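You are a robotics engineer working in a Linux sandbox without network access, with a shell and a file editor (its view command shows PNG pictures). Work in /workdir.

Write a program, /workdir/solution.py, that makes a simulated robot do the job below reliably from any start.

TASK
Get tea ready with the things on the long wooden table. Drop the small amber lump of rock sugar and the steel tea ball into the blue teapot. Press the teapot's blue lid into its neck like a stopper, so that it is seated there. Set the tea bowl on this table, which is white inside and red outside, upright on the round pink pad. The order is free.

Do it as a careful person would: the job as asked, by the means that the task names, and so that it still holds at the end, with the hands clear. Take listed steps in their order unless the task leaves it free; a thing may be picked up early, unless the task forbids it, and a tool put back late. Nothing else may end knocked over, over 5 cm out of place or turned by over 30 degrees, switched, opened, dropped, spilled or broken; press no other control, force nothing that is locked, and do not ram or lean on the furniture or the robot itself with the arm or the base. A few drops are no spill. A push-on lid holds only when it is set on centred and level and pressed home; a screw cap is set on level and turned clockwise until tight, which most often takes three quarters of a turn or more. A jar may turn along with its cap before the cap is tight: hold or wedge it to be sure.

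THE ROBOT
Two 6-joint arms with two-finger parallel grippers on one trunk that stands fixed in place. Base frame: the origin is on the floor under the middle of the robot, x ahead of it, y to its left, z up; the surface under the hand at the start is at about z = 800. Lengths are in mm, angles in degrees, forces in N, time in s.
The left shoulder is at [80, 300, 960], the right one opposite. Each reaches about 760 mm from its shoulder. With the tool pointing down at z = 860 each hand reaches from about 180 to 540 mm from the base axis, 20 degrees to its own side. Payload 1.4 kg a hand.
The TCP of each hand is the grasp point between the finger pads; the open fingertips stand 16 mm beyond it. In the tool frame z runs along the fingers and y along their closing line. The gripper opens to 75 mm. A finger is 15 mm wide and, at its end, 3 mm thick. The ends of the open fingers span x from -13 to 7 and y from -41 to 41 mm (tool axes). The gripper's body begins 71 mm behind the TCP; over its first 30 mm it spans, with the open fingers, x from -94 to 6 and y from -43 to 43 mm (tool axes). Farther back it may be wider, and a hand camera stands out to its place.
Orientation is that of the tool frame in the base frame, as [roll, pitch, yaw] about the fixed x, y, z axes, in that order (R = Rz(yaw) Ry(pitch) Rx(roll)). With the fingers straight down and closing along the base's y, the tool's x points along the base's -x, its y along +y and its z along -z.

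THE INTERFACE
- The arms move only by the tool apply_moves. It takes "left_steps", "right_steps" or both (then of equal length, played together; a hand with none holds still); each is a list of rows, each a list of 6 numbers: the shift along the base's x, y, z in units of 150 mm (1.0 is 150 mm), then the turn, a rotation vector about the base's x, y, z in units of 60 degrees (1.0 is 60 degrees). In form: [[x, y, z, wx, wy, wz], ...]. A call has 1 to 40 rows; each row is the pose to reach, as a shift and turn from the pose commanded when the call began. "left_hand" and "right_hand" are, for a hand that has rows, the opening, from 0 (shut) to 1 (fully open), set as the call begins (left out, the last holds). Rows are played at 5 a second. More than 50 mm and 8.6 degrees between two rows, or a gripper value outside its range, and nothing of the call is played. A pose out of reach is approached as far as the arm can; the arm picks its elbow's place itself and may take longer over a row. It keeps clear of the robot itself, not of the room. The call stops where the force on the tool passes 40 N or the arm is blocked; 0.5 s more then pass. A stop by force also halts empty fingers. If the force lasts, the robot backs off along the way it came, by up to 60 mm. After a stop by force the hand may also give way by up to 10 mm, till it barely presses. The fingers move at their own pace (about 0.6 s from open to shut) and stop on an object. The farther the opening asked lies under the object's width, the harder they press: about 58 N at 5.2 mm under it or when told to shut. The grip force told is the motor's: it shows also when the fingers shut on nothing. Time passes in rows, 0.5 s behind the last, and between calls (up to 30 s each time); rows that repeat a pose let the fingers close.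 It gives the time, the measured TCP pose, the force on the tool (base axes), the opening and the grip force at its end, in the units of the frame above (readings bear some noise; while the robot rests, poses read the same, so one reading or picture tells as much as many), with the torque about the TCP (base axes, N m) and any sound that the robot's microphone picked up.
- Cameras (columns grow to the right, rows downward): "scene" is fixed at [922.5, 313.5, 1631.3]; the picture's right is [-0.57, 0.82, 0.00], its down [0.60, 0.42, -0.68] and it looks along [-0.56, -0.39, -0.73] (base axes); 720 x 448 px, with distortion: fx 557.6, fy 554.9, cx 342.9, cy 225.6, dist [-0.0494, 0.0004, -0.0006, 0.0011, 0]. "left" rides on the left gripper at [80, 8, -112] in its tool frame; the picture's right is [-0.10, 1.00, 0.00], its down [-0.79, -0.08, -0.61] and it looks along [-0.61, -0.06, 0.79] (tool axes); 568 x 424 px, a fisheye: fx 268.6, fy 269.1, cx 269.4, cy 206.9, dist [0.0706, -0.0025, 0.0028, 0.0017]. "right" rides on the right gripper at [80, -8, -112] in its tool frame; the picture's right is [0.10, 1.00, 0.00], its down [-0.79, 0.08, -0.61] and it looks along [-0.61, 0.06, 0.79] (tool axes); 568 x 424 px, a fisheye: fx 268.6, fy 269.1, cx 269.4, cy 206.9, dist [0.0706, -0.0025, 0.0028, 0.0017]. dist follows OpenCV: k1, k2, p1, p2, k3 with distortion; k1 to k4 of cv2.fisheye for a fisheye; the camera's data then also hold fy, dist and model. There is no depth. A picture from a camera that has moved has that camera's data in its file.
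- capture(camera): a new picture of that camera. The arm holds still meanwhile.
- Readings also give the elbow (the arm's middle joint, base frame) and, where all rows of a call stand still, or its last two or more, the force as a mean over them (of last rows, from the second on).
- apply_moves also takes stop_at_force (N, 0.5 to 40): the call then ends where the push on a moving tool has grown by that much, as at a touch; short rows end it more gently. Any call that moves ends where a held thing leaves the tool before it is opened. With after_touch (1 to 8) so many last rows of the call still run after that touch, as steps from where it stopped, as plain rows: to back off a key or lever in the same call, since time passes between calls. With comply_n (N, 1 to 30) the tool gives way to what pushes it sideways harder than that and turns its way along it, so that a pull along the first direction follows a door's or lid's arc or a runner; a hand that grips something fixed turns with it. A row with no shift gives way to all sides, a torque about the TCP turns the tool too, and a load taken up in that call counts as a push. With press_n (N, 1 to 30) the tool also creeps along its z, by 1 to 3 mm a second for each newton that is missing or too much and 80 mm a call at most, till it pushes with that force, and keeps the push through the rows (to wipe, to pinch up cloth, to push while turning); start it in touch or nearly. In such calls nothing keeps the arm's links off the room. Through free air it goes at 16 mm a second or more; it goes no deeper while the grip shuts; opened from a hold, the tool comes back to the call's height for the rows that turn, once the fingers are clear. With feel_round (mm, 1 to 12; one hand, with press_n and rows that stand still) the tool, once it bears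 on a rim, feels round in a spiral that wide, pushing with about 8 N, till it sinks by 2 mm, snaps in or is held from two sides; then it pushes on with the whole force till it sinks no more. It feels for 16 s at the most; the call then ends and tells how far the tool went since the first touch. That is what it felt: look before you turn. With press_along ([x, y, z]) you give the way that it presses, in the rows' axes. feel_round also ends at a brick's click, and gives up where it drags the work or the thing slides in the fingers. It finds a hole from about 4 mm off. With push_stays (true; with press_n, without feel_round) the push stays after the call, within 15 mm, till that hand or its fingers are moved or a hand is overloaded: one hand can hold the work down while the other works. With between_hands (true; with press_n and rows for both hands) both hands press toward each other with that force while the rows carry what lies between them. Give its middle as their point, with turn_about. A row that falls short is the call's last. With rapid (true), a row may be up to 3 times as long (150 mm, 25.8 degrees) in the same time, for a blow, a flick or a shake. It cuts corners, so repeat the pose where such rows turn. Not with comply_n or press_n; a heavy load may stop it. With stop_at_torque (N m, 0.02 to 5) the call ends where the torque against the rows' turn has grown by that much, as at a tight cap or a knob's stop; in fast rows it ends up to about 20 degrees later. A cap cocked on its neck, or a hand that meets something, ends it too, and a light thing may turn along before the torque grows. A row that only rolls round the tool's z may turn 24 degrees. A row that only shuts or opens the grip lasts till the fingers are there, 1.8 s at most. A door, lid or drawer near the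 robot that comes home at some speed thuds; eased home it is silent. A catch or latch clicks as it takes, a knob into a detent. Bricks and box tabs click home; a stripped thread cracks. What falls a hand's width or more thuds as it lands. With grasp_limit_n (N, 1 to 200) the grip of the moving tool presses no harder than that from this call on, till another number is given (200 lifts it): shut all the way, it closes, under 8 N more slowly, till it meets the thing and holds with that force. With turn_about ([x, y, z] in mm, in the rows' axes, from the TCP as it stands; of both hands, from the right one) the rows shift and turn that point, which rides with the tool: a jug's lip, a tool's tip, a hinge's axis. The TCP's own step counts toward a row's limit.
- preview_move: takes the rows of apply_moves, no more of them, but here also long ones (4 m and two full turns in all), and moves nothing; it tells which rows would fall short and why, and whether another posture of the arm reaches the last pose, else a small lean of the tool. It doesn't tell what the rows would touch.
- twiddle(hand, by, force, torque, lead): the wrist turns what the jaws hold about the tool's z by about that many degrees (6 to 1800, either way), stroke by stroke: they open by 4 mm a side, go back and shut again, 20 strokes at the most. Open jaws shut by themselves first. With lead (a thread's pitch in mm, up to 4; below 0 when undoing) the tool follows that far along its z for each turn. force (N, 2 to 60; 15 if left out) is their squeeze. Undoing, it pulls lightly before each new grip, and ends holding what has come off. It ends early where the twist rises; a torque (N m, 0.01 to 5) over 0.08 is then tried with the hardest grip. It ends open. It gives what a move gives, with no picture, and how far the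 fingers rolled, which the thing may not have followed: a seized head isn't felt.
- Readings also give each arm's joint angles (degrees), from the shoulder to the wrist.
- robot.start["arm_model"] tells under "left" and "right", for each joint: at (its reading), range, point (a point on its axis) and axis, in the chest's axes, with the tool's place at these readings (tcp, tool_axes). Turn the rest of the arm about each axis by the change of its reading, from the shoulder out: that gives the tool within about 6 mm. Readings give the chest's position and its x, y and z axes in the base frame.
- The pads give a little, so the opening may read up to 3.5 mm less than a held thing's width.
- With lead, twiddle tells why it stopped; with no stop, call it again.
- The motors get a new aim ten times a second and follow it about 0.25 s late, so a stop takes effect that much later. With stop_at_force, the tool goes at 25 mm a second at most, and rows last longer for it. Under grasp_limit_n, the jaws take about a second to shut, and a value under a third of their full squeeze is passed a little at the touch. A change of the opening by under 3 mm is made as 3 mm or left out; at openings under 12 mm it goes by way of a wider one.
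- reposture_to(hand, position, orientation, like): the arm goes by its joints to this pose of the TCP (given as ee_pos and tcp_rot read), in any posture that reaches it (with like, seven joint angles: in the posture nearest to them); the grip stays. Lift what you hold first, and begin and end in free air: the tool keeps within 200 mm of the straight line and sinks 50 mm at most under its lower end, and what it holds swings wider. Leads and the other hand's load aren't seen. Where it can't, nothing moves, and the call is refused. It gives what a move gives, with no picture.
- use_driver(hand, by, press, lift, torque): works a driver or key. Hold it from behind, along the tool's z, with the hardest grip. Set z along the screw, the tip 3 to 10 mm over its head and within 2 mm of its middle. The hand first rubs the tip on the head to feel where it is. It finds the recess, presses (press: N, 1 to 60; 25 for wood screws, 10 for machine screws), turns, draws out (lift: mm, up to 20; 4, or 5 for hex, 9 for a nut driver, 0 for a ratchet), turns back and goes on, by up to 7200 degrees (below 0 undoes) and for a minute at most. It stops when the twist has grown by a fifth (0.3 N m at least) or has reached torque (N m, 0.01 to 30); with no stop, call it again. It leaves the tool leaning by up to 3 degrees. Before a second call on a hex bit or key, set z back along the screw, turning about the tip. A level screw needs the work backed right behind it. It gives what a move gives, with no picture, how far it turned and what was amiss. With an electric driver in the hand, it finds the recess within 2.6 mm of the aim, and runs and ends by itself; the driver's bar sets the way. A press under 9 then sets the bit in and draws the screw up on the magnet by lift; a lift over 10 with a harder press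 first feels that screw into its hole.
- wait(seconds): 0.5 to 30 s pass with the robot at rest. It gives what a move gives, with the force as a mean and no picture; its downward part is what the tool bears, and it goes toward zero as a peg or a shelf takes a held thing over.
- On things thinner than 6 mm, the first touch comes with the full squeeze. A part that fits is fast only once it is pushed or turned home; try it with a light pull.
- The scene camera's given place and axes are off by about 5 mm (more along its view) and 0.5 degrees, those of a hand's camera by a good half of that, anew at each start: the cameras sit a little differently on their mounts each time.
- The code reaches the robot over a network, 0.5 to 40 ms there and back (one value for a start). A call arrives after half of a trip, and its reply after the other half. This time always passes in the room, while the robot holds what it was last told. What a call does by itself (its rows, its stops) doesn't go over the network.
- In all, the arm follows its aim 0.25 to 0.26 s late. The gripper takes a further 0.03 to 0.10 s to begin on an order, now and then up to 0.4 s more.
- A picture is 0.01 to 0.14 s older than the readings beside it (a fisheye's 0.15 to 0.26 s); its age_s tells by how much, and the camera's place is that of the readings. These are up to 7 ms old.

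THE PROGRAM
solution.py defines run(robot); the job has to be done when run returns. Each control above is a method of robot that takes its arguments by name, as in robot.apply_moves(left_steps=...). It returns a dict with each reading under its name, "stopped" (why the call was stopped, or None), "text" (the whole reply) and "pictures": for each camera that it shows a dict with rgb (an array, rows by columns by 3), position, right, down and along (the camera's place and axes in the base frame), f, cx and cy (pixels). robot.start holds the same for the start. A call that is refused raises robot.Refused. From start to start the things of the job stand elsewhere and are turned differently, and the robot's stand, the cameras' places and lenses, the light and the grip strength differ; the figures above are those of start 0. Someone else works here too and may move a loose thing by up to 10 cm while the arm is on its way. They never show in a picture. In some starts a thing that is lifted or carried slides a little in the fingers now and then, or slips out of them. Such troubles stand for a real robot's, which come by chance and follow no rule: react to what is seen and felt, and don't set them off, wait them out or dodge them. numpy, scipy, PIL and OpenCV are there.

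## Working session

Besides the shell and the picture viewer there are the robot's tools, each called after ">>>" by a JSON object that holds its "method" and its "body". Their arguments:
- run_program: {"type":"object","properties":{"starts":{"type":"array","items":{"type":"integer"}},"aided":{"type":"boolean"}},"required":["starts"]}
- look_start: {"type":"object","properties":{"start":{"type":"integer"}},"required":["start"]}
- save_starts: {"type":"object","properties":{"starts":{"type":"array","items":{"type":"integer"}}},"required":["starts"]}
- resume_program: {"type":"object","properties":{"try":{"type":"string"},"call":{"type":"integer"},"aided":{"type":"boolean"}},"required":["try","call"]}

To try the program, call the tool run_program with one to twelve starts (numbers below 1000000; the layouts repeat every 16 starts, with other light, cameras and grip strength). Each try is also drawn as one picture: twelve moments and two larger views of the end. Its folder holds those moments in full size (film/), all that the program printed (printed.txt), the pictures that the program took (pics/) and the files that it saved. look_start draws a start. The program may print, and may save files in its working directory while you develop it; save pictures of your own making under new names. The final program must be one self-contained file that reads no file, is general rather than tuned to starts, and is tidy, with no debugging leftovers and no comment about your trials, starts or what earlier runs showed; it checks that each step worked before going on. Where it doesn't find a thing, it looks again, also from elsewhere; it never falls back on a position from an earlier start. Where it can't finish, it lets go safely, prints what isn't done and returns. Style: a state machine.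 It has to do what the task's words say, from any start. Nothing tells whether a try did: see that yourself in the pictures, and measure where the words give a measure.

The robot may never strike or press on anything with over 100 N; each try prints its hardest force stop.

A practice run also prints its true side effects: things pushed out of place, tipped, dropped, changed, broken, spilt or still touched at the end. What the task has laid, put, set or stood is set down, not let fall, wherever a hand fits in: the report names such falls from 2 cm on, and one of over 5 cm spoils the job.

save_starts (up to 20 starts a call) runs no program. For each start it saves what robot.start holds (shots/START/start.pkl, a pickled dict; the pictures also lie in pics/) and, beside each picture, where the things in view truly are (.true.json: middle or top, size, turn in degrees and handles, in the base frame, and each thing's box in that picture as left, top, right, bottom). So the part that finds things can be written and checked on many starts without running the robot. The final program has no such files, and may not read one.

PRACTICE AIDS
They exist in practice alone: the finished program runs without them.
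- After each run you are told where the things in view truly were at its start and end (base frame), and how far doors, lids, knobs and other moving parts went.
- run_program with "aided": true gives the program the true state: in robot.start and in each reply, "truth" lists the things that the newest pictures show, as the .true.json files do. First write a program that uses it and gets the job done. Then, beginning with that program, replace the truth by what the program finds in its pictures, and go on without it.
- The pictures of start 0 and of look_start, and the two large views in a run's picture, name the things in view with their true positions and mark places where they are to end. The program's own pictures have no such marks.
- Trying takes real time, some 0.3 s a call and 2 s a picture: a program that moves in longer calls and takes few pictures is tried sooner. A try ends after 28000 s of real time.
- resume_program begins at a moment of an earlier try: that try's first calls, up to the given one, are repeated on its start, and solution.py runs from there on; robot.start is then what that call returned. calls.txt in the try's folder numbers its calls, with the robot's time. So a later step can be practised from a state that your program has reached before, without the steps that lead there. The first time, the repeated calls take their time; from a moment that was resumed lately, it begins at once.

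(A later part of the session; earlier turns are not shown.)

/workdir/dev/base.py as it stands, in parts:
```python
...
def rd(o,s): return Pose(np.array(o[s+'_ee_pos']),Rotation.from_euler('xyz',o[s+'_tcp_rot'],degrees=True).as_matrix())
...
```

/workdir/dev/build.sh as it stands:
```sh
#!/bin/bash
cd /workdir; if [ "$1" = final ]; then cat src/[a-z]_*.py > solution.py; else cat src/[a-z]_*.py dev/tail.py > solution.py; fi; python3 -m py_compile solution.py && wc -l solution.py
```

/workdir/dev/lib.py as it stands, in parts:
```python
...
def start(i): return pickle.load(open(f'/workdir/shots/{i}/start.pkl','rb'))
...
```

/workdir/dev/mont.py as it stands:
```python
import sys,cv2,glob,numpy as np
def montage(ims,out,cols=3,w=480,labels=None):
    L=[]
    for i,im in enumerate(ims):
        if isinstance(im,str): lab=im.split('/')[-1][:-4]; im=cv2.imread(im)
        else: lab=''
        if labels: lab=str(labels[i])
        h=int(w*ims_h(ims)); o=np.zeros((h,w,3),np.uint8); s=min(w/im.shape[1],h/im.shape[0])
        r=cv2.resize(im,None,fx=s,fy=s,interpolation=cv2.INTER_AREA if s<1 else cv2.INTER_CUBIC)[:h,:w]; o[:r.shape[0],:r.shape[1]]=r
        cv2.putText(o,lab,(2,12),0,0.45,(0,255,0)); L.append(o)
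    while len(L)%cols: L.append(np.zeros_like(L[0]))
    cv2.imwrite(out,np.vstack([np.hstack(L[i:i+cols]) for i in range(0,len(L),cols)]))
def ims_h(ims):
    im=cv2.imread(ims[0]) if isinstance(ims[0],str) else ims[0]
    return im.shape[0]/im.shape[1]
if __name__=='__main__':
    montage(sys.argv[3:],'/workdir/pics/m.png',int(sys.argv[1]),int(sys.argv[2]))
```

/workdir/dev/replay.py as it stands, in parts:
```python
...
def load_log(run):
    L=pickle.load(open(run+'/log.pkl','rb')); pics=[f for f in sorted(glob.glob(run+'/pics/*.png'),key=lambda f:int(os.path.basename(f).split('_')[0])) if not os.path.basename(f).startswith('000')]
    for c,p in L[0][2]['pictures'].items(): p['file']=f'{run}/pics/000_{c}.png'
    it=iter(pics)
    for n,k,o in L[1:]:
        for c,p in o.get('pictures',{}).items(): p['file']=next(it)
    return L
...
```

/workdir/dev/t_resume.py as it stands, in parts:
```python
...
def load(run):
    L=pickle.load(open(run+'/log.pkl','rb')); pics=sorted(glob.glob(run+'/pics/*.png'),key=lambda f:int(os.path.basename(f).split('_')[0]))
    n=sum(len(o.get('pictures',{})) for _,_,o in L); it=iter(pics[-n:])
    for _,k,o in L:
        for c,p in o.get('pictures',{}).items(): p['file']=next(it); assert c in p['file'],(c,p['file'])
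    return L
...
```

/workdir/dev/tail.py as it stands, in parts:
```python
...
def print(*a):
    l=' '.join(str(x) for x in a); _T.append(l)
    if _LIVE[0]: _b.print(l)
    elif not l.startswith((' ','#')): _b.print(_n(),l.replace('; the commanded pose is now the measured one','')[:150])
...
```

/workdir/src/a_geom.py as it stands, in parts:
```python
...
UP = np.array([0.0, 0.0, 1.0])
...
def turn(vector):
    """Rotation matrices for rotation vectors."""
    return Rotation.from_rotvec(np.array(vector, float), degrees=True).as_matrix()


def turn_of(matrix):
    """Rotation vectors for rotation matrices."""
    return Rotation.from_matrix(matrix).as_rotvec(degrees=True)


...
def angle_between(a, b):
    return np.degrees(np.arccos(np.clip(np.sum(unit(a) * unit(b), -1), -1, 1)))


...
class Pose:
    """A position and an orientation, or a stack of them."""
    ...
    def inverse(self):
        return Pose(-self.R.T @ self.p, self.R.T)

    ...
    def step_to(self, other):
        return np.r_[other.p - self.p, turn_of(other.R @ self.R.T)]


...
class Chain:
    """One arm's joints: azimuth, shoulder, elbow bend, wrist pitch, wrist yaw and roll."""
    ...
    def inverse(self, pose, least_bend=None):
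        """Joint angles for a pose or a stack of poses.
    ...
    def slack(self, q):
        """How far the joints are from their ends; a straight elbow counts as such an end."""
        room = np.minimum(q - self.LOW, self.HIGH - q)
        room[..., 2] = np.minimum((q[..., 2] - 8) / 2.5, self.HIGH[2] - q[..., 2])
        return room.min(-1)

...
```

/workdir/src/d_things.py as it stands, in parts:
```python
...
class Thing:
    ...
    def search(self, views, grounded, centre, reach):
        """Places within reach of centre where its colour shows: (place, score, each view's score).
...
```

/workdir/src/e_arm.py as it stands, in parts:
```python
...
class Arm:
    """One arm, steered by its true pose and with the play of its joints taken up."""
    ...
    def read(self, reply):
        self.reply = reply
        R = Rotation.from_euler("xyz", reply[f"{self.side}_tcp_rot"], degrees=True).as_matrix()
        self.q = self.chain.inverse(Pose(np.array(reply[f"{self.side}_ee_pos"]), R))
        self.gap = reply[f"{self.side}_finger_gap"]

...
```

View /workdir/pics/m.png

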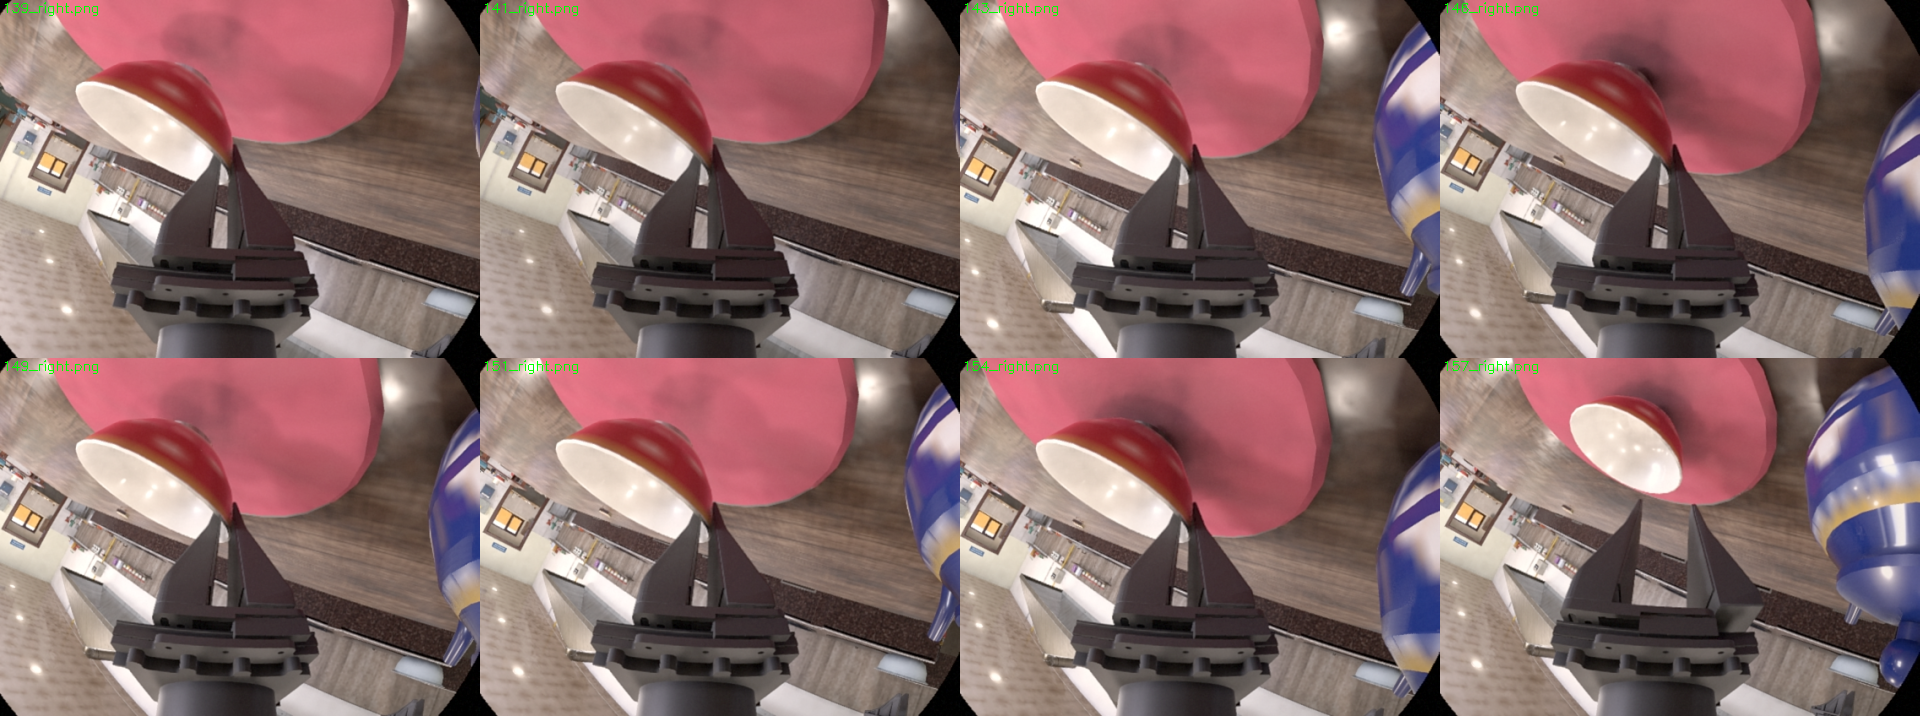

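```bash
cd /workdir && dev/build.sh final && awk 'length>120' solution.py; cp solution.py old/solution_057_final.py; md5sum solution.py
```

```text
1838 solution.py
805db7f0626fa6e82b8d66b325549ca8  solution.py
```

>>> {"method": "run_program", "body": {"starts": [5014,5015,5016,5017,5018,5019]}}

```text
start 5014: the program ran to its end; ended at 220 s after 135 calls; force stops 0; side effects: none; picture: runs/057_start5014/film.png
truly, at the start (base frame, mm): rock sugar lump middle [595.0, 346.0, 808.0], turned -85.0 degrees; teapot middle [435.0, 153.0, 858.0], turned 96.0 degrees; filled tea ball middle [478.0, 320.0, 832.0], turned -176.0 degrees; teapot lid middle [400.0, -214.0, 827.0], turned 36.0 degrees; tea bowl middle [290.0, 125.0, 827.0], turned 90.0 degrees; quilted pot pad middle [690.0, 35.0, 807.0]
truly, at the end (base frame, mm): teapot middle [435.0, 153.0, 858.0], turned 96.0 degrees; teapot lid middle [437.0, 150.0, 931.0], turned 66.0 degrees; tea bowl middle [682.0, 35.0, 842.0], turned 109.0 degrees; quilted pot pad middle [690.0, 35.0, 807.0]

start 5015: the program ran to its end; ended at 213 s after 127 calls; force stops 0; side effects: none; picture: runs/057_start5015/film.png
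truly, at the start (base frame, mm): rock sugar lump middle [382.0, 350.0, 808.0], turned 149.0 degrees; teapot middle [420.0, 193.0, 858.0], turned 90.0 degrees; filled tea ball middle [367.0, 425.0, 832.0], turned -147.0 degrees; teapot lid middle [437.0, -163.0, 827.0], turned 58.0 degrees; tea bowl middle [276.0, 150.0, 827.0], turned 2.0 degrees; quilted pot pad middle [690.0, 35.0, 807.0]
truly, at the end (base frame, mm): teapot middle [420.0, 193.0, 858.0], turned 90.0 degrees; teapot lid middle [422.0, 189.0, 931.0], turned 93.0 degrees; tea bowl middle [678.0, 42.0, 842.0], turned 51.0 degrees; quilted pot pad middle [690.0, 35.0, 807.0]

start 5016: the program ran to its end; ended at 273 s after 155 calls; force stops 0; side effects: none; picture: runs/057_start5016/film.png
truly, at the start (base frame, mm): rock sugar lump middle [559.0, 279.0, 808.0], turned -59.0 degrees; teapot middle [470.0, 75.0, 858.0], turned 90.0 degrees; filled tea ball middle [453.0, 267.0, 832.0], turned 100.0 degrees; teapot lid middle [446.0, -112.0, 827.0], turned 163.0 degrees; tea bowl middle [328.0, 91.0, 827.0], turned 100.0 degrees; quilted pot pad middle [740.0, 85.0, 807.0]
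truly, at the end (base frame, mm): teapot middle [448.0, 107.0, 858.0], turned 103.0 degrees; teapot lid middle [450.0, 102.0, 931.0], turned 131.0 degrees; tea bowl middle [714.0, 88.0, 842.0], turned 107.0 degrees; quilted pot pad middle [740.0, 85.0, 807.0]
Setback: the lid has moved

start 5017: the program ran to its end; ended at 225 s after 133 calls; force stops 0; side effects: none; picture: runs/057_start5017/film.png
truly, at the start (base frame, mm): rock sugar lump middle [476.0, 378.0, 808.0], turned 57.0 degrees; teapot middle [420.0, 69.0, 858.0], turned 90.0 degrees; filled tea ball middle [276.0, 220.0, 832.0], turned -25.0 degrees; teapot lid middle [490.0, -155.0, 827.0], turned 136.0 degrees; tea bowl middle [280.0, 99.0, 827.0], turned 89.0 degrees; quilted pot pad middle [690.0, 135.0, 807.0]
truly, at the end (base frame, mm): teapot middle [420.0, 69.0, 858.0], turned 90.0 degrees; teapot lid middle [419.0, 64.0, 931.0], turned 162.0 degrees; tea bowl middle [670.0, 142.0, 842.0], turned 153.0 degrees; quilted pot pad middle [686.0, 137.0, 807.0]

start 5018: the program ran to its end; ended at 213 s after 116 calls; force stops 0; side effects: none; picture: runs/057_start5018/film.png
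truly, at the start (base frame, mm): rock sugar lump middle [577.0, 429.0, 808.0], turned -85.0 degrees; teapot middle [436.0, 133.0, 858.0], turned 93.0 degrees; filled tea ball middle [435.0, 441.0, 832.0], turned -58.0 degrees; teapot lid middle [427.0, -192.0, 827.0], turned -131.0 degrees; tea bowl middle [272.0, 82.0, 827.0], turned -1.0 degrees; quilted pot pad middle [690.0, -15.0, 807.0]
truly, at the end (base frame, mm): teapot middle [436.0, 132.0, 858.0], turned 93.0 degrees; teapot lid middle [439.0, 128.0, 931.0], turned -101.0 degrees; tea bowl middle [683.0, -20.0, 842.0], turned -64.0 degrees; quilted pot pad middle [690.0, -15.0, 807.0]

start 5019: the program ran to its end; ended at 229 s after 131 calls; force stops 0; side effects: none; picture: runs/057_start5019/film.png
truly, at the start (base frame, mm): rock sugar lump middle [411.0, 401.0, 808.0], turned 82.0 degrees; teapot middle [420.0, 95.0, 858.0], turned 90.0 degrees; filled tea ball middle [407.0, 293.0, 832.0], turned -11.0 degrees; teapot lid middle [455.0, -95.0, 827.0], turned 0.0 degrees; tea bowl middle [267.0, 78.0, 827.0], turned 80.0 degrees; quilted pot pad middle [690.0, -15.0, 807.0]
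truly, at the end (base frame, mm): teapot middle [420.0, 95.0, 858.0], turned 90.0 degrees; teapot lid middle [423.0, 90.0, 931.0], turned 4.0 degrees; tea bowl middle [681.0, -22.0, 842.0], turned 22.0 degrees; quilted pot pad middle [690.0, -15.0, 807.0]
Setback: the tea ball has moved
```

View /workdir/runs/057_start5016/film.png

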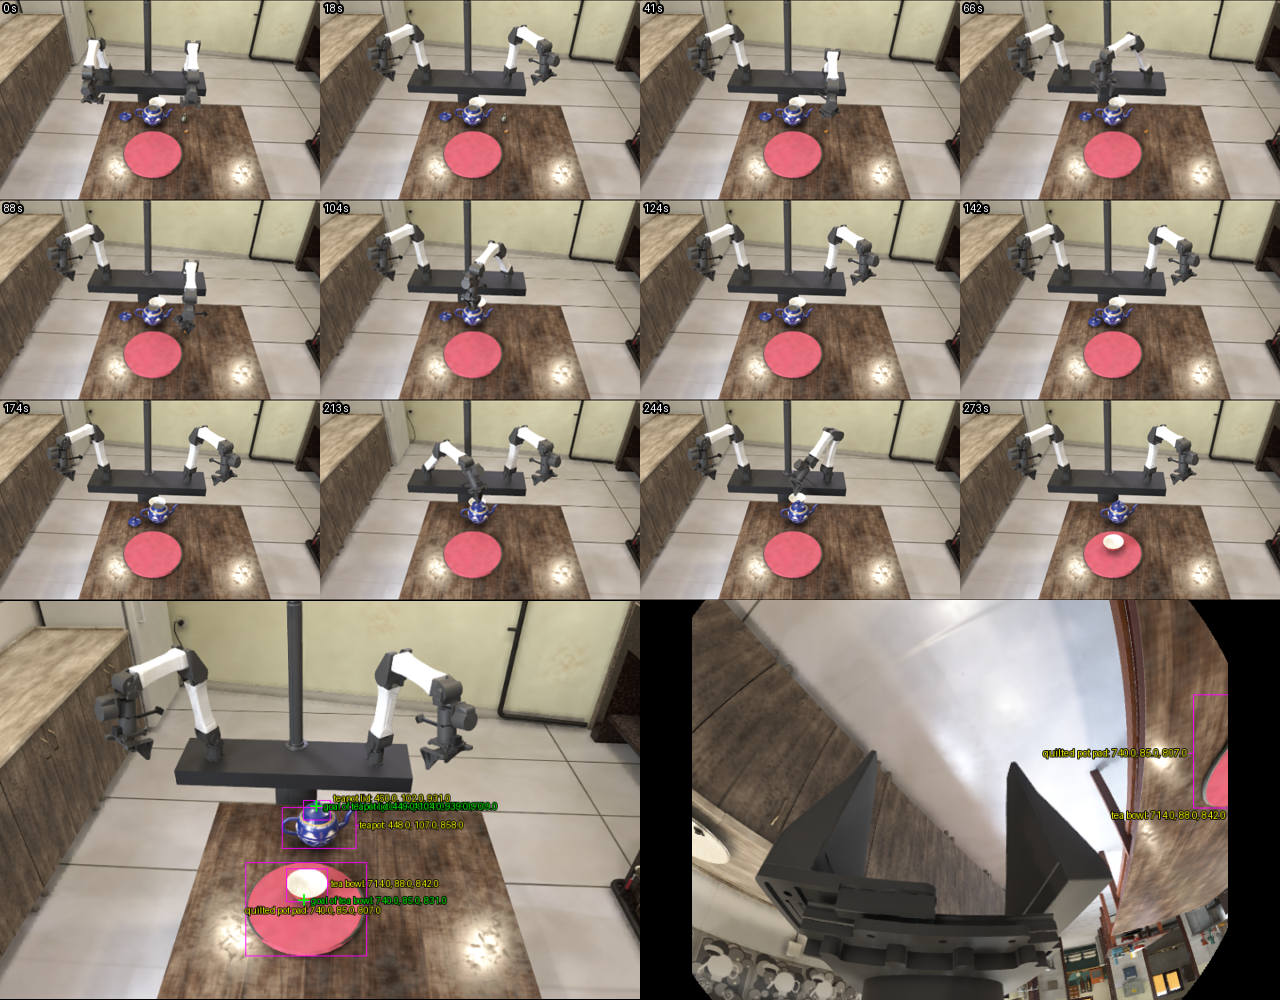

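```bash
cd /workdir; python3 - <<'EOF'
import sys,glob,os,json; sys.path.insert(0,'dev')
import cv2,numpy as np
from mont import montage
f=sorted(glob.glob('runs/057_start5017/pics/*scene.png'))
a0=cv2.imread(f[1]).astype(float)
def cen(p):
    im=cv2.imread(p).astype(float); m=(im[...,2]>1.5*im[...,1])&(im[...,0]>.95*im[...,1])&(im[...,2]>110)
    n,l,s,c=cv2.connectedComponentsWithStats(np.uint8(m)); i=1+s[1:,4].argmax(); return s[i]
for p in f: print(os.path.basename(p),cen(p))
EOF
```

```text
000_scene.png [  388   280   196   168 26210]
016_scene.png [  388   280   196   168 26188]
017_scene.png [  388   280   196   168 26189]
032_scene.png [  388   280   196   168 26181]
050_scene.png [  388   280   196   168 26193]
066_scene.png [  388   280   196   168 26180]
084_scene.png [  388   280   196   168 26192]
101_scene.png [  388   280   196   168 26193]
127_scene.png [  388   280   196   168 26188]
140_scene.png [  388   280   196   168 26194]
158_scene.png [  387   279   196   169 22820]
```

```bash
cd /workdir && tail -28 runs/057_start5017/calls.txt | awk '{printf "%s:%s:%s  ",$1,$2,substr($4,1,1)} END{print ""}'; python3 - <<'EOF'
import sys,glob,os,json; sys.path.insert(0,'dev')
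import cv2,numpy as np
from mont import montage
f=sorted(glob.glob('runs/057_start5017/pics/1[3-5]*[tt].png'))[-6:]+sorted(glob.glob('runs/057_start5017/film/*.png'))[-2:]
ims=[(255*(cv2.imread(a)/255.)**.75).astype(np.uint8) for a in f]
for a in f[:6]: print(os.path.basename(a),json.load(open(a[:-4]+'.json'))['position'])
montage(ims,'pics/m.png',4,480,[os.path.basename(a) for a in f])
EOF
```

```text
106:183.5:a  107:183.5:c  108:185.7:a  109:185.7:c  110:187.7:a  111:188.6:a  112:189.6:a  113:190.5:a  114:190.5:c  115:194.1:a  116:195.7:a  117:195.7:c  118:195.8:c  119:199.4:a  120:202.3:a  121:205.9:a  122:208.0:a  123:208.1:c  124:210.4:a  125:212.3:a  126:214.0:a  127:215.8:a  128:215.8:c  129:217.8:a  130:220.2:a  131:220.2:c  132:225.4:a  133:225.4:c  
131_left.png [195.8, 248.9, 933.7]
137_left.png [207.2, 229.2, 902.5]
141_left.png [206.4, 230.4, 938.4]
147_left.png [535.6, 123.4, 959.5]
152_left.png [538.3, 122.6, 917.0]
156_left.png [487.9, 118.3, 936.8]
```

View /workdir/pics/m.png

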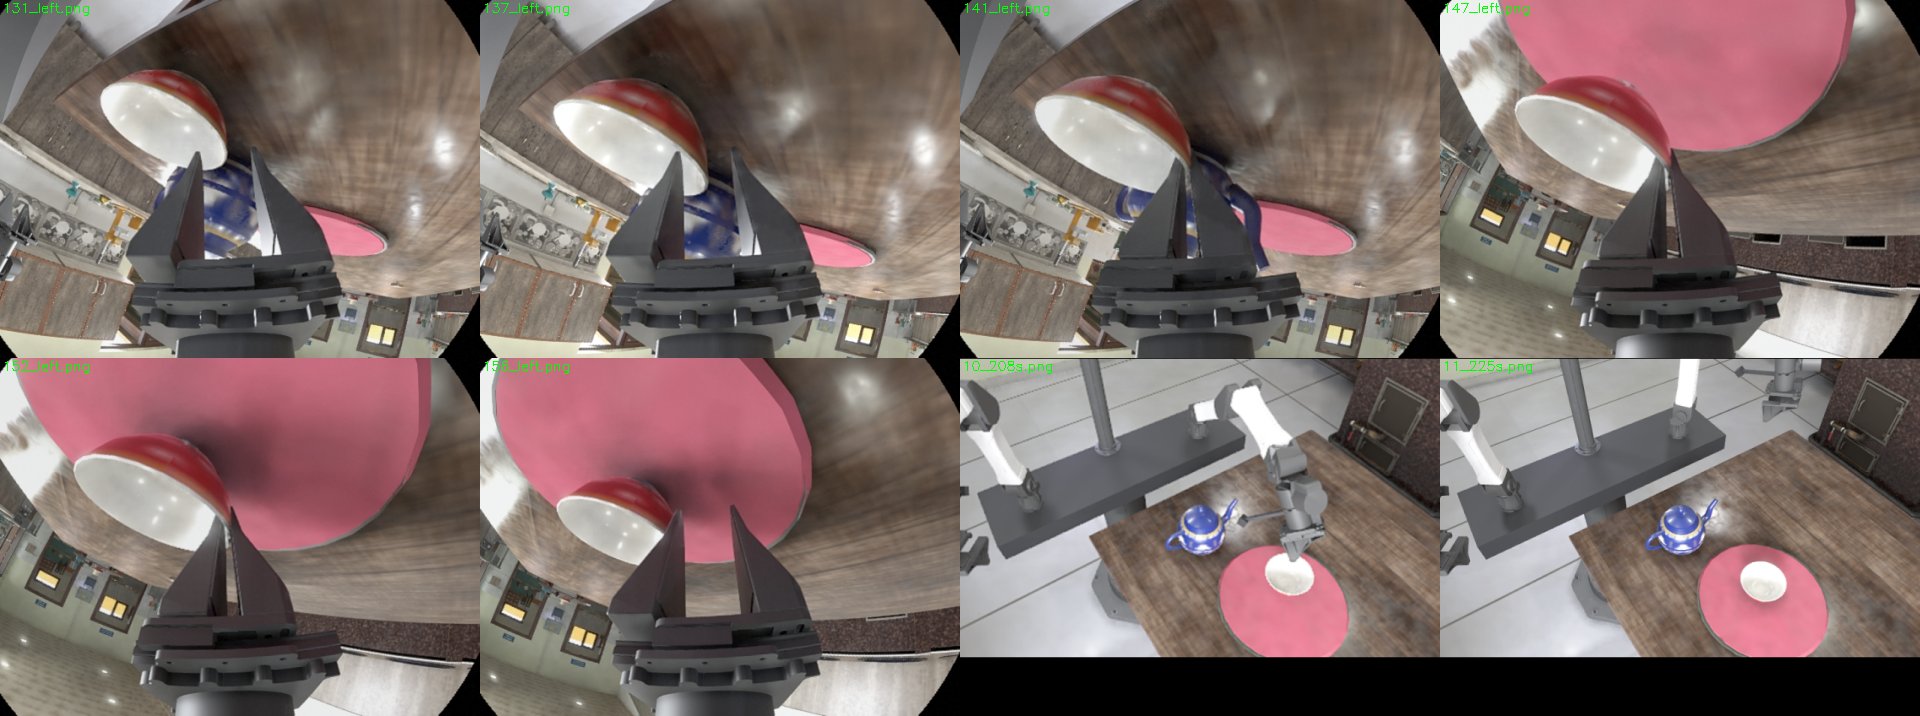

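```bash
cd /workdir && cat > /tmp/ck.py <<'EOF'
exec(open('/workdir/dev/base.py').read())
import os
for run in sorted(glob.glob('/workdir/runs/05[257]_*')):
    f=[a for a in sorted(glob.glob(run+'/pics/*.json')) if 'scene' not in a][-3:]
    side='left' if 'left' in f[-1] else 'right'
    m=Arm(type('F',(),{'start':start(0)})(),side).linkage.mount
    P=[]
    for a in f:
        j=json.load(open(a)); P.append(Pose(np.array(j['position']),turn(turn_of(np.array([j['right'],j['down'],j['along']]).T)))@m.inverse())
    print(run[-13:],side,'lean %.0f'%angle_between(P[1].R[:,2],-UP),'at',P[1].p.round(),'retreat in tool',((P[2].p-P[1].p)@P[1].R).round(),'base',(P[2].p-P[1].p).round(),'turn',P[1].step_to(P[2])[3:].round(1))
EOF
python3 /tmp/ck.py
```

```text
052_start4007 left lean 44 at [665.  96. 858.] retreat in tool [  5.  -1. -62.] base [-45.   5.  42.] turn [-0.6 -0.8 -0.3]
052_start4008 left lean 47 at [676.  69. 868.] retreat in tool [-11.  11. -75.] base [-30.  33.  62.] turn [-0.5 -2.5  0. ]
052_start4009 left lean 30 at [648. 178. 852.] retreat in tool [ 32.  32. -36.] base [-57.  -2.   9.] turn [ 1.7  7.3 -0.1]
052_start4010 right lean 46 at [670. -70. 861.] retreat in tool [ -6.   3. -66.] base [-42.  -6.  51.] turn [ 0.7 -1.3  0.1]
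052_start4011 right lean 45 at [666. -72. 861.] retreat in tool [  1.   1. -66.] base [-46.  -9.  47.] turn [ 1.  -0.5  0.2]
052_start4012 left lean 43 at [705. 204. 861.] retreat in tool [  4.   1. -63.] base [-39.  22.  44.] turn [ 0.4 -0.5  0.1]
055_start5008 right lean 49 at [ 707. -151.  875.] retreat in tool [-10.  11. -71.] base [-43.   7.  58.] turn [ 0.8 -1.8  0.4]
055_start5009 right lean 47 at [688. -93. 865.] retreat in tool [ -2.  -5. -66.] base [-34. -30.  48.] turn [ 0.2 -1.8  0.2]
055_start5010 right lean 44 at [ 709. -261.  860.] retreat in tool [  6.  -5. -63.] base [-49.   5.  39.] turn [ 0.2  0.3 -0.2]
055_start5011 left lean 17 at [440.  42. 954.] retreat in tool [ -4.  -1. -76.] base [-14.  11.  74.] turn [-0.6 -0.9 -0. ]
055_start5012 right lean 41 at [ 693. -245.  863.] retreat in tool [ -2.  -9. -71.] base [-33. -26.  57.] turn [-0.3 -1.7  0. ]
055_start5013 right lean 40 at [656. -97. 884.] retreat in tool [-16.  20. -78.] base [-31.   4.  76.] turn [ 1.6 -3.8  0.2]
057_start5014 left lean 66 at [691.  88. 869.] retreat in tool [ -6.   1. -68.] base [-37.  48.  31.] turn [-0.6 -1.2 -0.6]
057_start5015 left lean 44 at [667.  92. 856.] retreat in tool [ -0.  -3. -69.] base [-46.   5.  50.] turn [-0.3  0.1 -0.4]
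057_start5016 left lean 47 at [669.  62. 869.] retreat in tool [-10.   8. -70.] base [-33.  27.  57.] turn [-0.5 -2.5  0.2]
057_start5017 left lean 30 at [646. 180. 853.] retreat in tool [ 34.  33. -37.] base [-60.  -3.   7.] turn [ 1.4  7.6 -0.2]
057_start5018 right lean 46 at [670. -67. 861.] retreat in tool [  7.  -3. -66.] base [-52.  -4.  40.] turn [0.2 0.5 0.2]
057_start5019 right lean 45 at [671. -70. 857.] retreat in tool [ -2.   5. -68.] base [-45.  -2.  51.] turn [ 0.9 -1.   0.3]
```

```bash
cd /workdir; sed -n '/STATE fetch tea bowl/,$p' runs/052_start4009/trace.txt | cut -c1-200; cat > /tmp/j.py <<'EOF'
exec(open('/workdir/dev/base.py').read())
L=load_log(sys.argv[1]); side=sys.argv[2]; ch=Chain(L[0][2],side)
for i in range(int(sys.argv[3]),int(sys.argv[4])):
    n,k,o=L[i]
    if n!='apply_moves': continue
    P=rd(o,side); q=ch.inverse(P); st=np.array(k[side+'_steps'])[-1]*Arm.ROW_UNITS
    print(i,'cmd',st.round(1),'p',P.p,'q',q.round(1),'slack %.1f'%ch.slack(q.copy()),'F',o[side+'_ft_force'])
EOF
python3 /tmp/j.py runs/052_start4009 left 124 140
```

```text
#112 STATE fetch tea bowl
   #114 locate tea bowl 1 True [290.4  97.1 800.7]  [ 0.1 -1.3  1.3] (K 0.96 0.8) (0.81 0.98 0.8) (0.52 0.26 0.4 @162,146)
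   #116 locate tea bowl 1 True [290.3  97.3 800.8]  [-0.1  0.2  0.1] (K 0.88 0.7) (0.79 0.90 0.7)
   #120 locate tea bowl 1 True [290.1  99.1 801.2]  [-0.2  1.8  0.4] (K 0.95 0.6) (0.78 0.86 0.6)
   #121 grip left 0 -> 3.8 35.9 [312.1 144.6 846.3] lean 35
#122 STATE carry tea bowl
   #124 load None [-0.7  0.1  1.6  1.3 -0.6 -0.4] at [287.9  99.  831.6] tilt 1.1 fits 0.09 0.90 0.37 0.19 0.20
#124 STATE set_down tea bowl
   #125 stage [288.7 268.3 828.7] miss [ 0.6  1.6 -2.5]
   #126 stage [432.1 270.1 839.5] miss [-3.  -1.1 -2.9]
   #127 stage [614.6 236.3 849.7] miss [-2.2 -0.4 -4.1]
   #128 stage [686.6 131.5 850.6] miss [-0.5 -0.9 -3. ]
   #129 look 279 [ 2.5 -0.2 10.8 -0.4 -2.3 -0.1]
   #129 locate pad 1 True [697.3 125.9 799.8]  [-0.1 -3.7  0.3] (K 0.60 0.4) (0.71 0.64 0.4)
   #129 load None [-0.6 -1.3  1.9  0.1 -0.2  0. ] at [695.5 130.  866.6] tilt 2.0 fits 0.04 0.93 0.24 0.14 0.20
   #130 settled [-3.2  1.5 -3.1 -0.2  0.8 -0.5]
   #134 look 294 [ -3.7  -0.3 -10.5   0.3   2.    0.1]
   #134 load None [-0.  -1.2  0.2  0.8  0.1 -0.4] at [693.1 128.  813.6] tilt 1.5 fits 0.06 0.30 0.27 0.11 0.19
   #135 grip left 32 -> 31.5 0.1 [646.4 171.3 836.3] lean 31
   #137 locate tea bowl 1 True [694.8 134.4 816.1]  [1.7 6.3 2.5] (K 0.55 0.6)
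#137 STATE choose tea bowl
END calls 140 cpu 35 MB 318
125 cmd [ -3.9 160.8  -1.7  -2.4   0.7   0.6] p [300.2 312.3 876.2] q [ 20.2   2.6 115.7  58.9  34.   36.1] slack 42.6 F [-2.5, -2.1, -1.7]
126 cmd [119.9   9.2   5.9   3.    1.1  31.2] p [415.5 321.4 882.1] q [ 14.3  12.6 103.1  42.1  22.7  -4.2] slack 38.0 F [0.3, 1.6, -0.1]
127 cmd [154.9 -42.3   8.3   4.    0.8  33. ] p [571.  280.3 889.7] q [  0.2  35.6  68.   46.9  -3.1 -44.7] slack 24.0 F [-7.4, -0.4, -1.9]
128 cmd [  71.9 -101.     0.7    0.7   -0.3    0.1] p [644.1 179.3 890.6] q [-10.8  62.   20.4  69.2  -9.  -53.8] slack 4.9 F [12.4, -1.4, 1.4]
130 cmd [ -5.1   3.4 -39.8  -0.3   2.5   0.1] p [643.2 179.9 858.8] q [-10.7  62.5  26.4  63.9  -8.9 -54.3] slack 7.3 F [6.1, 0.0, 1.7]
131 cmd [ -1.8   1.  -15.3  -0.2   0.1   0.1] p [647.6 179.7 854.6] q [-10.5  61.   30.8  59.   -8.2 -54.6] slack 9.1 F [-5.9, 1.5, 2.5]
132 cmd [ -7.3   0.4 -13.8   0.9   2.2  -0.1] p [646.6 178.  854. ] q [-10.7  60.9  31.2  58.9  -8.3 -54.7] slack 9.3 F [-5.5, 2.3, 4.5]
133 cmd [ -5.6   2.8 -11.1   0.7   1.9  -0. ] p [647.6 178.3 852.9] q [-10.6  61.4  30.4  59.2  -8.4 -54.6] slack 8.9 F [-5.3, 0.4, 6.1]
135 cmd [0. 0. 0. 0. 0. 0.] p [637.5 180.8 829.3] q [-10.6  63.3  30.8  60.4  -8.4 -54.6] slack 9.1 F [-4.9, 1.3, 1.5]
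136 cmd [-41.1  -7.8  53.7   0.1   1.5   0.1] p [590.9 176.7 861.3] q [-12.1  52.1  43.5  63.1  -9.  -55.7] slack 14.2 F [7.1, -1.2, 0.5]
138 cmd [-307.5  296.5  138.7    0.5   18.7   -9.1] p [ 283.4  473.6 1004.8] q [37.5  7.1 76.9 90.5 -0.2  1.5] slack 11.0 F [4.2, 2.2, 1.7]
```

```bash
cd /workdir && python3 - <<'EOF'
import glob,re,numpy as np
n=0
for f in sorted(glob.glob('runs/0[2-5]*/trace.txt')):
    st=None
    for l in open(f):
        m=re.search(r'STATE (\w+) (.*)',l)
        if m: st=m.group(1)+' '+m.group(2)
        m=re.search(r'#(\d+) look (\d+) \[(.*)\]',l)
        if m and not st.startswith('survey'):
            v=np.array(m.group(3).split(),float)
            if np.linalg.norm(v[:3])>6: print(f[5:-10],st,m.group(1),m.group(2),v)
    n+=1
print(n)
EOF
cat > /tmp/j2.py <<'EOF'
exec(open('/workdir/dev/base.py').read())
for run in sorted(glob.glob('/workdir/runs/0[3-5]*/log.pkl')):
    L=pickle.load(open(run,'rb')); out=[]
    for i in range(2,len(L)):
        n,k,o=L[i]
        if n!='apply_moves': continue
        side='left' if 'left_steps' in k else 'right'
        if k.get(side+'_hand',0)>0 and not np.any(np.abs(k[side+'_steps'])>1e-9):
            d=np.array(o[side+'_ee_pos'])-L[i-1][2][side+'_ee_pos']
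            if np.linalg.norm(d)>4: out.append('#%d gap %.0f %s'%(i,k[side+'_hand']*75,d.round()))
    if out: print(run[14:-8],out)
EOF
python3 /tmp/j2.py
```

```text
020_start13 fetch sugar 39 595 [-2.3 -4.5 -7.   0.2 -0.2  0. ]
020_start17 fetch tea ball 16 585 [-2.1 -2.6 -6.8 -0.9 -0.1  0.1]
021_start22 fetch lid 66 307 [ 2.1  3.5 -4.7  0.9 -0.2 -0.3]
022_start28 carry lid 78 162 [-4.8  0.9  3.8  0.3  0.2 -0.1]
022_start29 fetch sugar 40 626 [-2.4 -3.  -7.   0.4 -0.1 -0.1]
022_start30 seat lid 77 392 [-3.5  3.8 -5.5 -0.6  0.3  0.2]
023_start32 fetch tea bowl 104 157 [-0.  -5.6 -3.2 -1.2  0.1 -0.3]
023_start33 fetch tea ball 16 407 [-2.  -3.9 -5.8 -1.   0.1  0.2]
027_start38 fetch lid 61 316 [ 1.9  3.7 -5.   0.8 -0.3 -0.3]
027_start44 carry lid 70 195 [-6.2  2.5  5.7 -0.1  0.4 -0.3]
027_start45 fetch sugar 38 579 [-2.  -2.1 -6.3  0.1  0.1  0.1]
028_start48 fetch tea bowl 100 208 [ 0.7 -6.4 -3.  -1.2  0.1 -0.3]
028_start49 fetch tea ball 16 446 [-1.5 -5.4 -5.4 -1.   0.   0.1]
029_start54 fetch lid 72 226 [ 3.1  3.4 -5.1  1.  -0.2 -0.2]
030_start60 carry lid 71 181 [-5.2  1.8  4.1  0.2  0.2 -0.2]
030_start61 fetch sugar 37 607 [-1.5 -2.1 -6.4  0.1  0.1  0. ]
030_start62 seat lid 77 391 [-4.3  3.7 -5.8 -0.6  0.3  0.3]
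031_start0 set_down tea bowl 214 199 [ 0.7  1.6  7.3  0.5 -1.4  0.4]
031_start1 fetch tea ball 16 442 [-1.6 -3.4 -6.  -1.1 -0.1  0.2]
033_start0 fetch lid 16 323 [ 0.1  1.9 -7.1  1.1 -0.  -0.2]
033_start0 search lid 101 400 [ 4.1  1.6 -4.3 -0.4  0.1 -0.1]
033_start12 fetch lid 24 158 [-5.2  2.1  3.8  0.   0.3 -0.3]
033_start5 fetch lid 61 369 [-3.7 -2.8 -7.3  0.9 -0.1 -0.2]
033_start7 fetch lid 16 211 [-4.7 -2.2 -6.3  0.6  0.2 -0.1]
034_start0 fetch lid 16 333 [-0.3  1.6 -7.   1.2 -0.1 -0.2]
034_start0 search lid 189 410 [ 1.   0.4 -6.2 -1.1  1.2 -0.3]
034_start12 carry lid 25 126 [-5.7  0.5  3.9  0.5  0.2 -0.1]
034_start7 fetch lid 16 218 [-4.9 -2.4 -5.9  0.5  0.2 -0.1]
035_start69 seat lid 75 449 [ 1.8 -5.9  0.8 -0.4  0.1 -0.2]
035_start70 fetch lid 64 305 [ 0.9  3.6 -5.2  0.6 -0.2 -0.2]
036_start1 fetch tea ball 16 454 [-2.1 -3.7 -5.5 -1.   0.   0.1]
037_start76 carry lid 79 135 [-4.9  2.5  4.6 -0.1  0.6 -0.6]
037_start77 fetch sugar 37 474 [-2.  -3.2 -7.4  0.3  0.1  0.1]
038_start2000 fetch tea bowl 92 168 [ 0.7 -5.6 -3.4 -1.2 -0.1 -0.3]
038_start2001 fetch tea ball 16 640 [ 0.4 -4.5 -5.2 -1.1 -0.1  0.3]
039_start2006 fetch lid 62 262 [ 2.5  3.5 -5.6  1.  -0.2 -0.1]
039_start2010 seat lid 74 350 [ 0.5  0.6 -6.9 -0.7 -0.3  0.2]
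041_start2006 set_down tea bowl 65 457 [-1.1  0.8 -7.   0.5  0.5 -0.3]
042_start3004 carry lid 76 197 [-4.8  1.5  3.9 -0.1  0.2 -0.6]
042_start3014 fetch lid 66 349 [ 1.7  3.8 -4.9  0.8 -0.2 -0.3]
046_start7 search lid 27 576 [ 6.1  2.9 -2.6 -0.4 -0.2  0.4]
048_start14 seat lid 185 514 [-5.5  0.6 -5.  -0.3 -0.   0.5]
048_start6 fetch lid 143 174 [ 2.9  3.4 -5.4  0.9 -0.4  0. ]
049_start4000 fetch tea bowl 106 156 [-1.  -6.3 -3.3 -1.1  0.2 -0.4]
049_start4001 fetch tea ball 16 407 [-2.7 -2.6 -6.2 -0.9  0.1  0.3]
049_start4005 set_down tea bowl 122 175 [-2.7 -0.8 -6.  -0.5  1.6  0. ]
051_start1 fetch tea ball 20 435 [-0.9 -2.3 -5.9 -1.  -0.3  0.2]
051_start13 fetch sugar 48 574 [-2.  -3.8 -6.9  0.1 -0.2  0. ]
052_start4009 set_down tea bowl 129 279 [ 2.5 -0.2 10.8 -0.4 -2.3 -0.1]
052_start4009 set_down tea bowl 134 294 [ -3.7  -0.3 -10.5   0.3   2.    0.1]
052_start4011 set_down tea bowl 120 28 [-1.5 -2.7 -5.2 -0.8  0.6 -0.1]
053_start11 look_inside tea ball 34 353 [ 3.2  4.8 -2.   1.1  0.5 -0.1]
141Traceback (most recent call last):
  File "/tmp/j2.py", line 9, in <module>
    d=np.array(o[side+'_ee_pos'])-L[i-1][2][side+'_ee_pos']
                                  ~~~~~~~~~^^^^^^^^^^^^^^^^
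KeyError: 'left_ee_pos'
```

```bash
cd /workdir; md5sum solution.py old/solution_057_final.py; wc -l solution.py src/*; cat dev/build.sh; ls runs | tail -20
```

```text
805db7f0626fa6e82b8d66b325549ca8  solution.py
805db7f0626fa6e82b8d66b325549ca8  old/solution_057_final.py
  1838 solution.py
   238 src/a_geom.py
   149 src/b_view.py
   260 src/c_atlas.py
   314 src/d_things.py
   120 src/e_arm.py
   152 src/f_world.py
   212 src/g_plan.py
   393 src/h_machine.py
  3676 total
#!/bin/bash
cd /workdir; if [ "$1" = final ]; then cat src/[a-z]_*.py > solution.py; else cat src/[a-z]_*.py dev/tail.py > solution.py; fi; python3 -m py_compile solution.py && wc -l solution.py
053_start13
053_start2
053_start3
053_start5
053_start8
054_start11
055_start5008
055_start5009
055_start5010
055_start5011
055_start5012
055_start5013
056_start5011
056_start5012
057_start5014
057_start5015
057_start5016
057_start5017
057_start5018
057_start5019
```

```bash
cd /workdir; cat src/e_arm.py
```

```text
# ---------------------------------------------------------------------------------------------
# Moving an arm
# ---------------------------------------------------------------------------------------------

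class Arm:
    """One arm, steered by its true pose and with the play of its joints taken up."""

    PLAY = np.array([0.24, 0.64, 0.3, 0.18, 0.22, 0.27])
    STIFFNESS = np.radians([80.0, 80.0, 80.0, 10.0, 10.0, 10.0])
    ROW_UNITS = np.array([150.0] * 3 + [60.0] * 3)

    def __init__(self, robot, side):
        self.robot, self.side = robot, side
        self.mirror = np.array([1.0, 1.0 if side == "left" else -1.0, 1.0])
        self.chain = Chain(robot.start, side)
        self.load, self.held = None, None
        self.read(robot.start)
        self.aim = self.q
        camera = View(robot.start["pictures"][side]).given
        self.linkage = Linkage(self.chain, self.chain.forward(self.q).inverse() @ camera)

    def read(self, reply):
        self.reply = reply
        R = Rotation.from_euler("xyz", reply[f"{self.side}_tcp_rot"], degrees=True).as_matrix()
        self.q = self.chain.inverse(Pose(np.array(reply[f"{self.side}_ee_pos"]), R))
        self.gap = reply[f"{self.side}_finger_gap"]

    @property
    def pose(self):
        return self.linkage.true_pose(self.q)

    @property
    def load_pose(self):
        return self.pose @ self.held

    @property
    def holds(self):
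        return self.load is not None and self.gap > max(self.load.width - 7, 1)

    def bodies(self):
        """Convex bodies round the arm's links, its hand and its load."""
        joints = self.chain.skeleton(self.q)[1][:5]
        joints[0, 2] -= 50
        block = box(*[(-45, 45)] * 3)
        links = [filled(np.vstack([a + block, b + block])) for a, b in zip(joints, joints[1:])]
        load = [self.load.hull(self.load_pose)] if self.load else []
        return links + [self.pose.place(part) for part in hand_parts(self.gap)] + load

    def play(self, aims, gap=None, **options):
        """One call, with a row for each of these commanded joint angles."""
        origin = self.chain.forward(self.aim)
        options[f"{self.side}_steps"] = [(origin.step_to(self.chain.forward(aim)) / self.ROW_UNITS).tolist()
                                         for aim in aims]
        if gap is not None:
            options[f"{self.side}_hand"] = float(np.clip(gap / FULL_GAP, 0, 1))
        self.read(self.robot.apply_moves(**options))
        if self.reply["stopped"] or "out of reach" in self.reply["text"]:
            self.aim = self.q
            raise Setback(f"the {self.side} arm has stopped: {self.reply['stopped'] or 'out of reach'}")
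        self.aim = aims[-1]

    def lead(self, path, gap=None):
        """Move through these joint angles, aiming ahead by the joints' play.

        What the arm lags beyond that play is sag, and the next call makes up for it.
        """
        aims, lag = [], self.aim - self.q
        for last, q in zip([self.q, *path], path):
            lag = lag + (self.PLAY * np.sign(q - last) - lag) * (1 - np.exp(-np.abs(q - last) / 0.45))
            aims.append(q + lag)
        self.play(aims, gap)
        sag = self.aim - self.q - np.clip(self.aim - self.q, -self.PLAY, self.PLAY)
        self.aim = self.aim - sag + 0.4 * np.clip(sag, -0.6, 0.6)

    def follow(self, path, stride, gap=None):
        """Move through these joint angles, easing in and out, by at most stride in a row."""
        poses = [self.chain.forward(q) for q in path]
        steps = np.array([a.step_to(b) for a, b in zip(poses, poses[1:])])
        way = np.r_[0, np.cumsum(np.maximum(length(steps[:, :3]), 6 * length(steps[:, 3:])) + 1e-6)]
        t = np.r_[np.linspace(0, 1, int(1.5 * way[-1] / stride) + 2)[1:], 1]
        rows = np.stack([np.interp(way[-1] * t * t * (3 - 2 * t), way, joint) for joint in np.transpose(path)], -1)
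        for part in np.array_split(rows, len(rows) // 40 + 1):
            self.lead(part, gap)

    def glide(self, goal, stride=14.0, gap=None):
        self.follow([self.q] + [self.linkage.joints(pose) for pose in between([self.pose, goal], 15)], stride, gap)

    def settle(self, goal, within=1.5):
        """Glide to a pose, and correct until the arm is as near as it reaches, but not against an obstacle."""
        nearest = self.linkage.true_pose(self.linkage.joints(goal))
        for glides in range(5):
            miss = self.pose.step_to(nearest)
            if length(miss[:3]) < within and length(miss[3:]) < within:
                break
            if glides > 1 and length(miss[:3]) > 12:
                raise Setback(f"something holds the {self.side} hand back")
            self.glide(goal)

    def grip(self, gap, **options):
        self.play([self.aim] * (4 if gap else 9), gap, **options)

    def exert(self, force):
        """Push on what the tool touches with this force for a moment.  Returns the force felt.

        A hard push may be stopped as blocked; the aim then stays where the joints had given way to.
        """
        tool, points, axes = self.chain.skeleton(self.q)
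        torques = np.sum(axes * np.cross(tool.p - points, force), -1) / 1000
        rest, peak = self.aim, self.chain.confined(self.q + torques / self.STIFFNESS)
        felt = -0.8 * force
        try:
            self.play([*np.linspace(rest, peak, 8)[1:], peak])
            felt = np.array(self.reply[f"{self.side}_ft_force"])
            self.play([*np.linspace(peak, rest, 8)[1:], rest])
        except Setback as stop:
            self.aim = self.q + 0.1 * (peak - self.q) * ("blocked" in str(stop))
            self.play([*np.linspace(self.aim, rest, 4)[1:], rest])
        return felt
```

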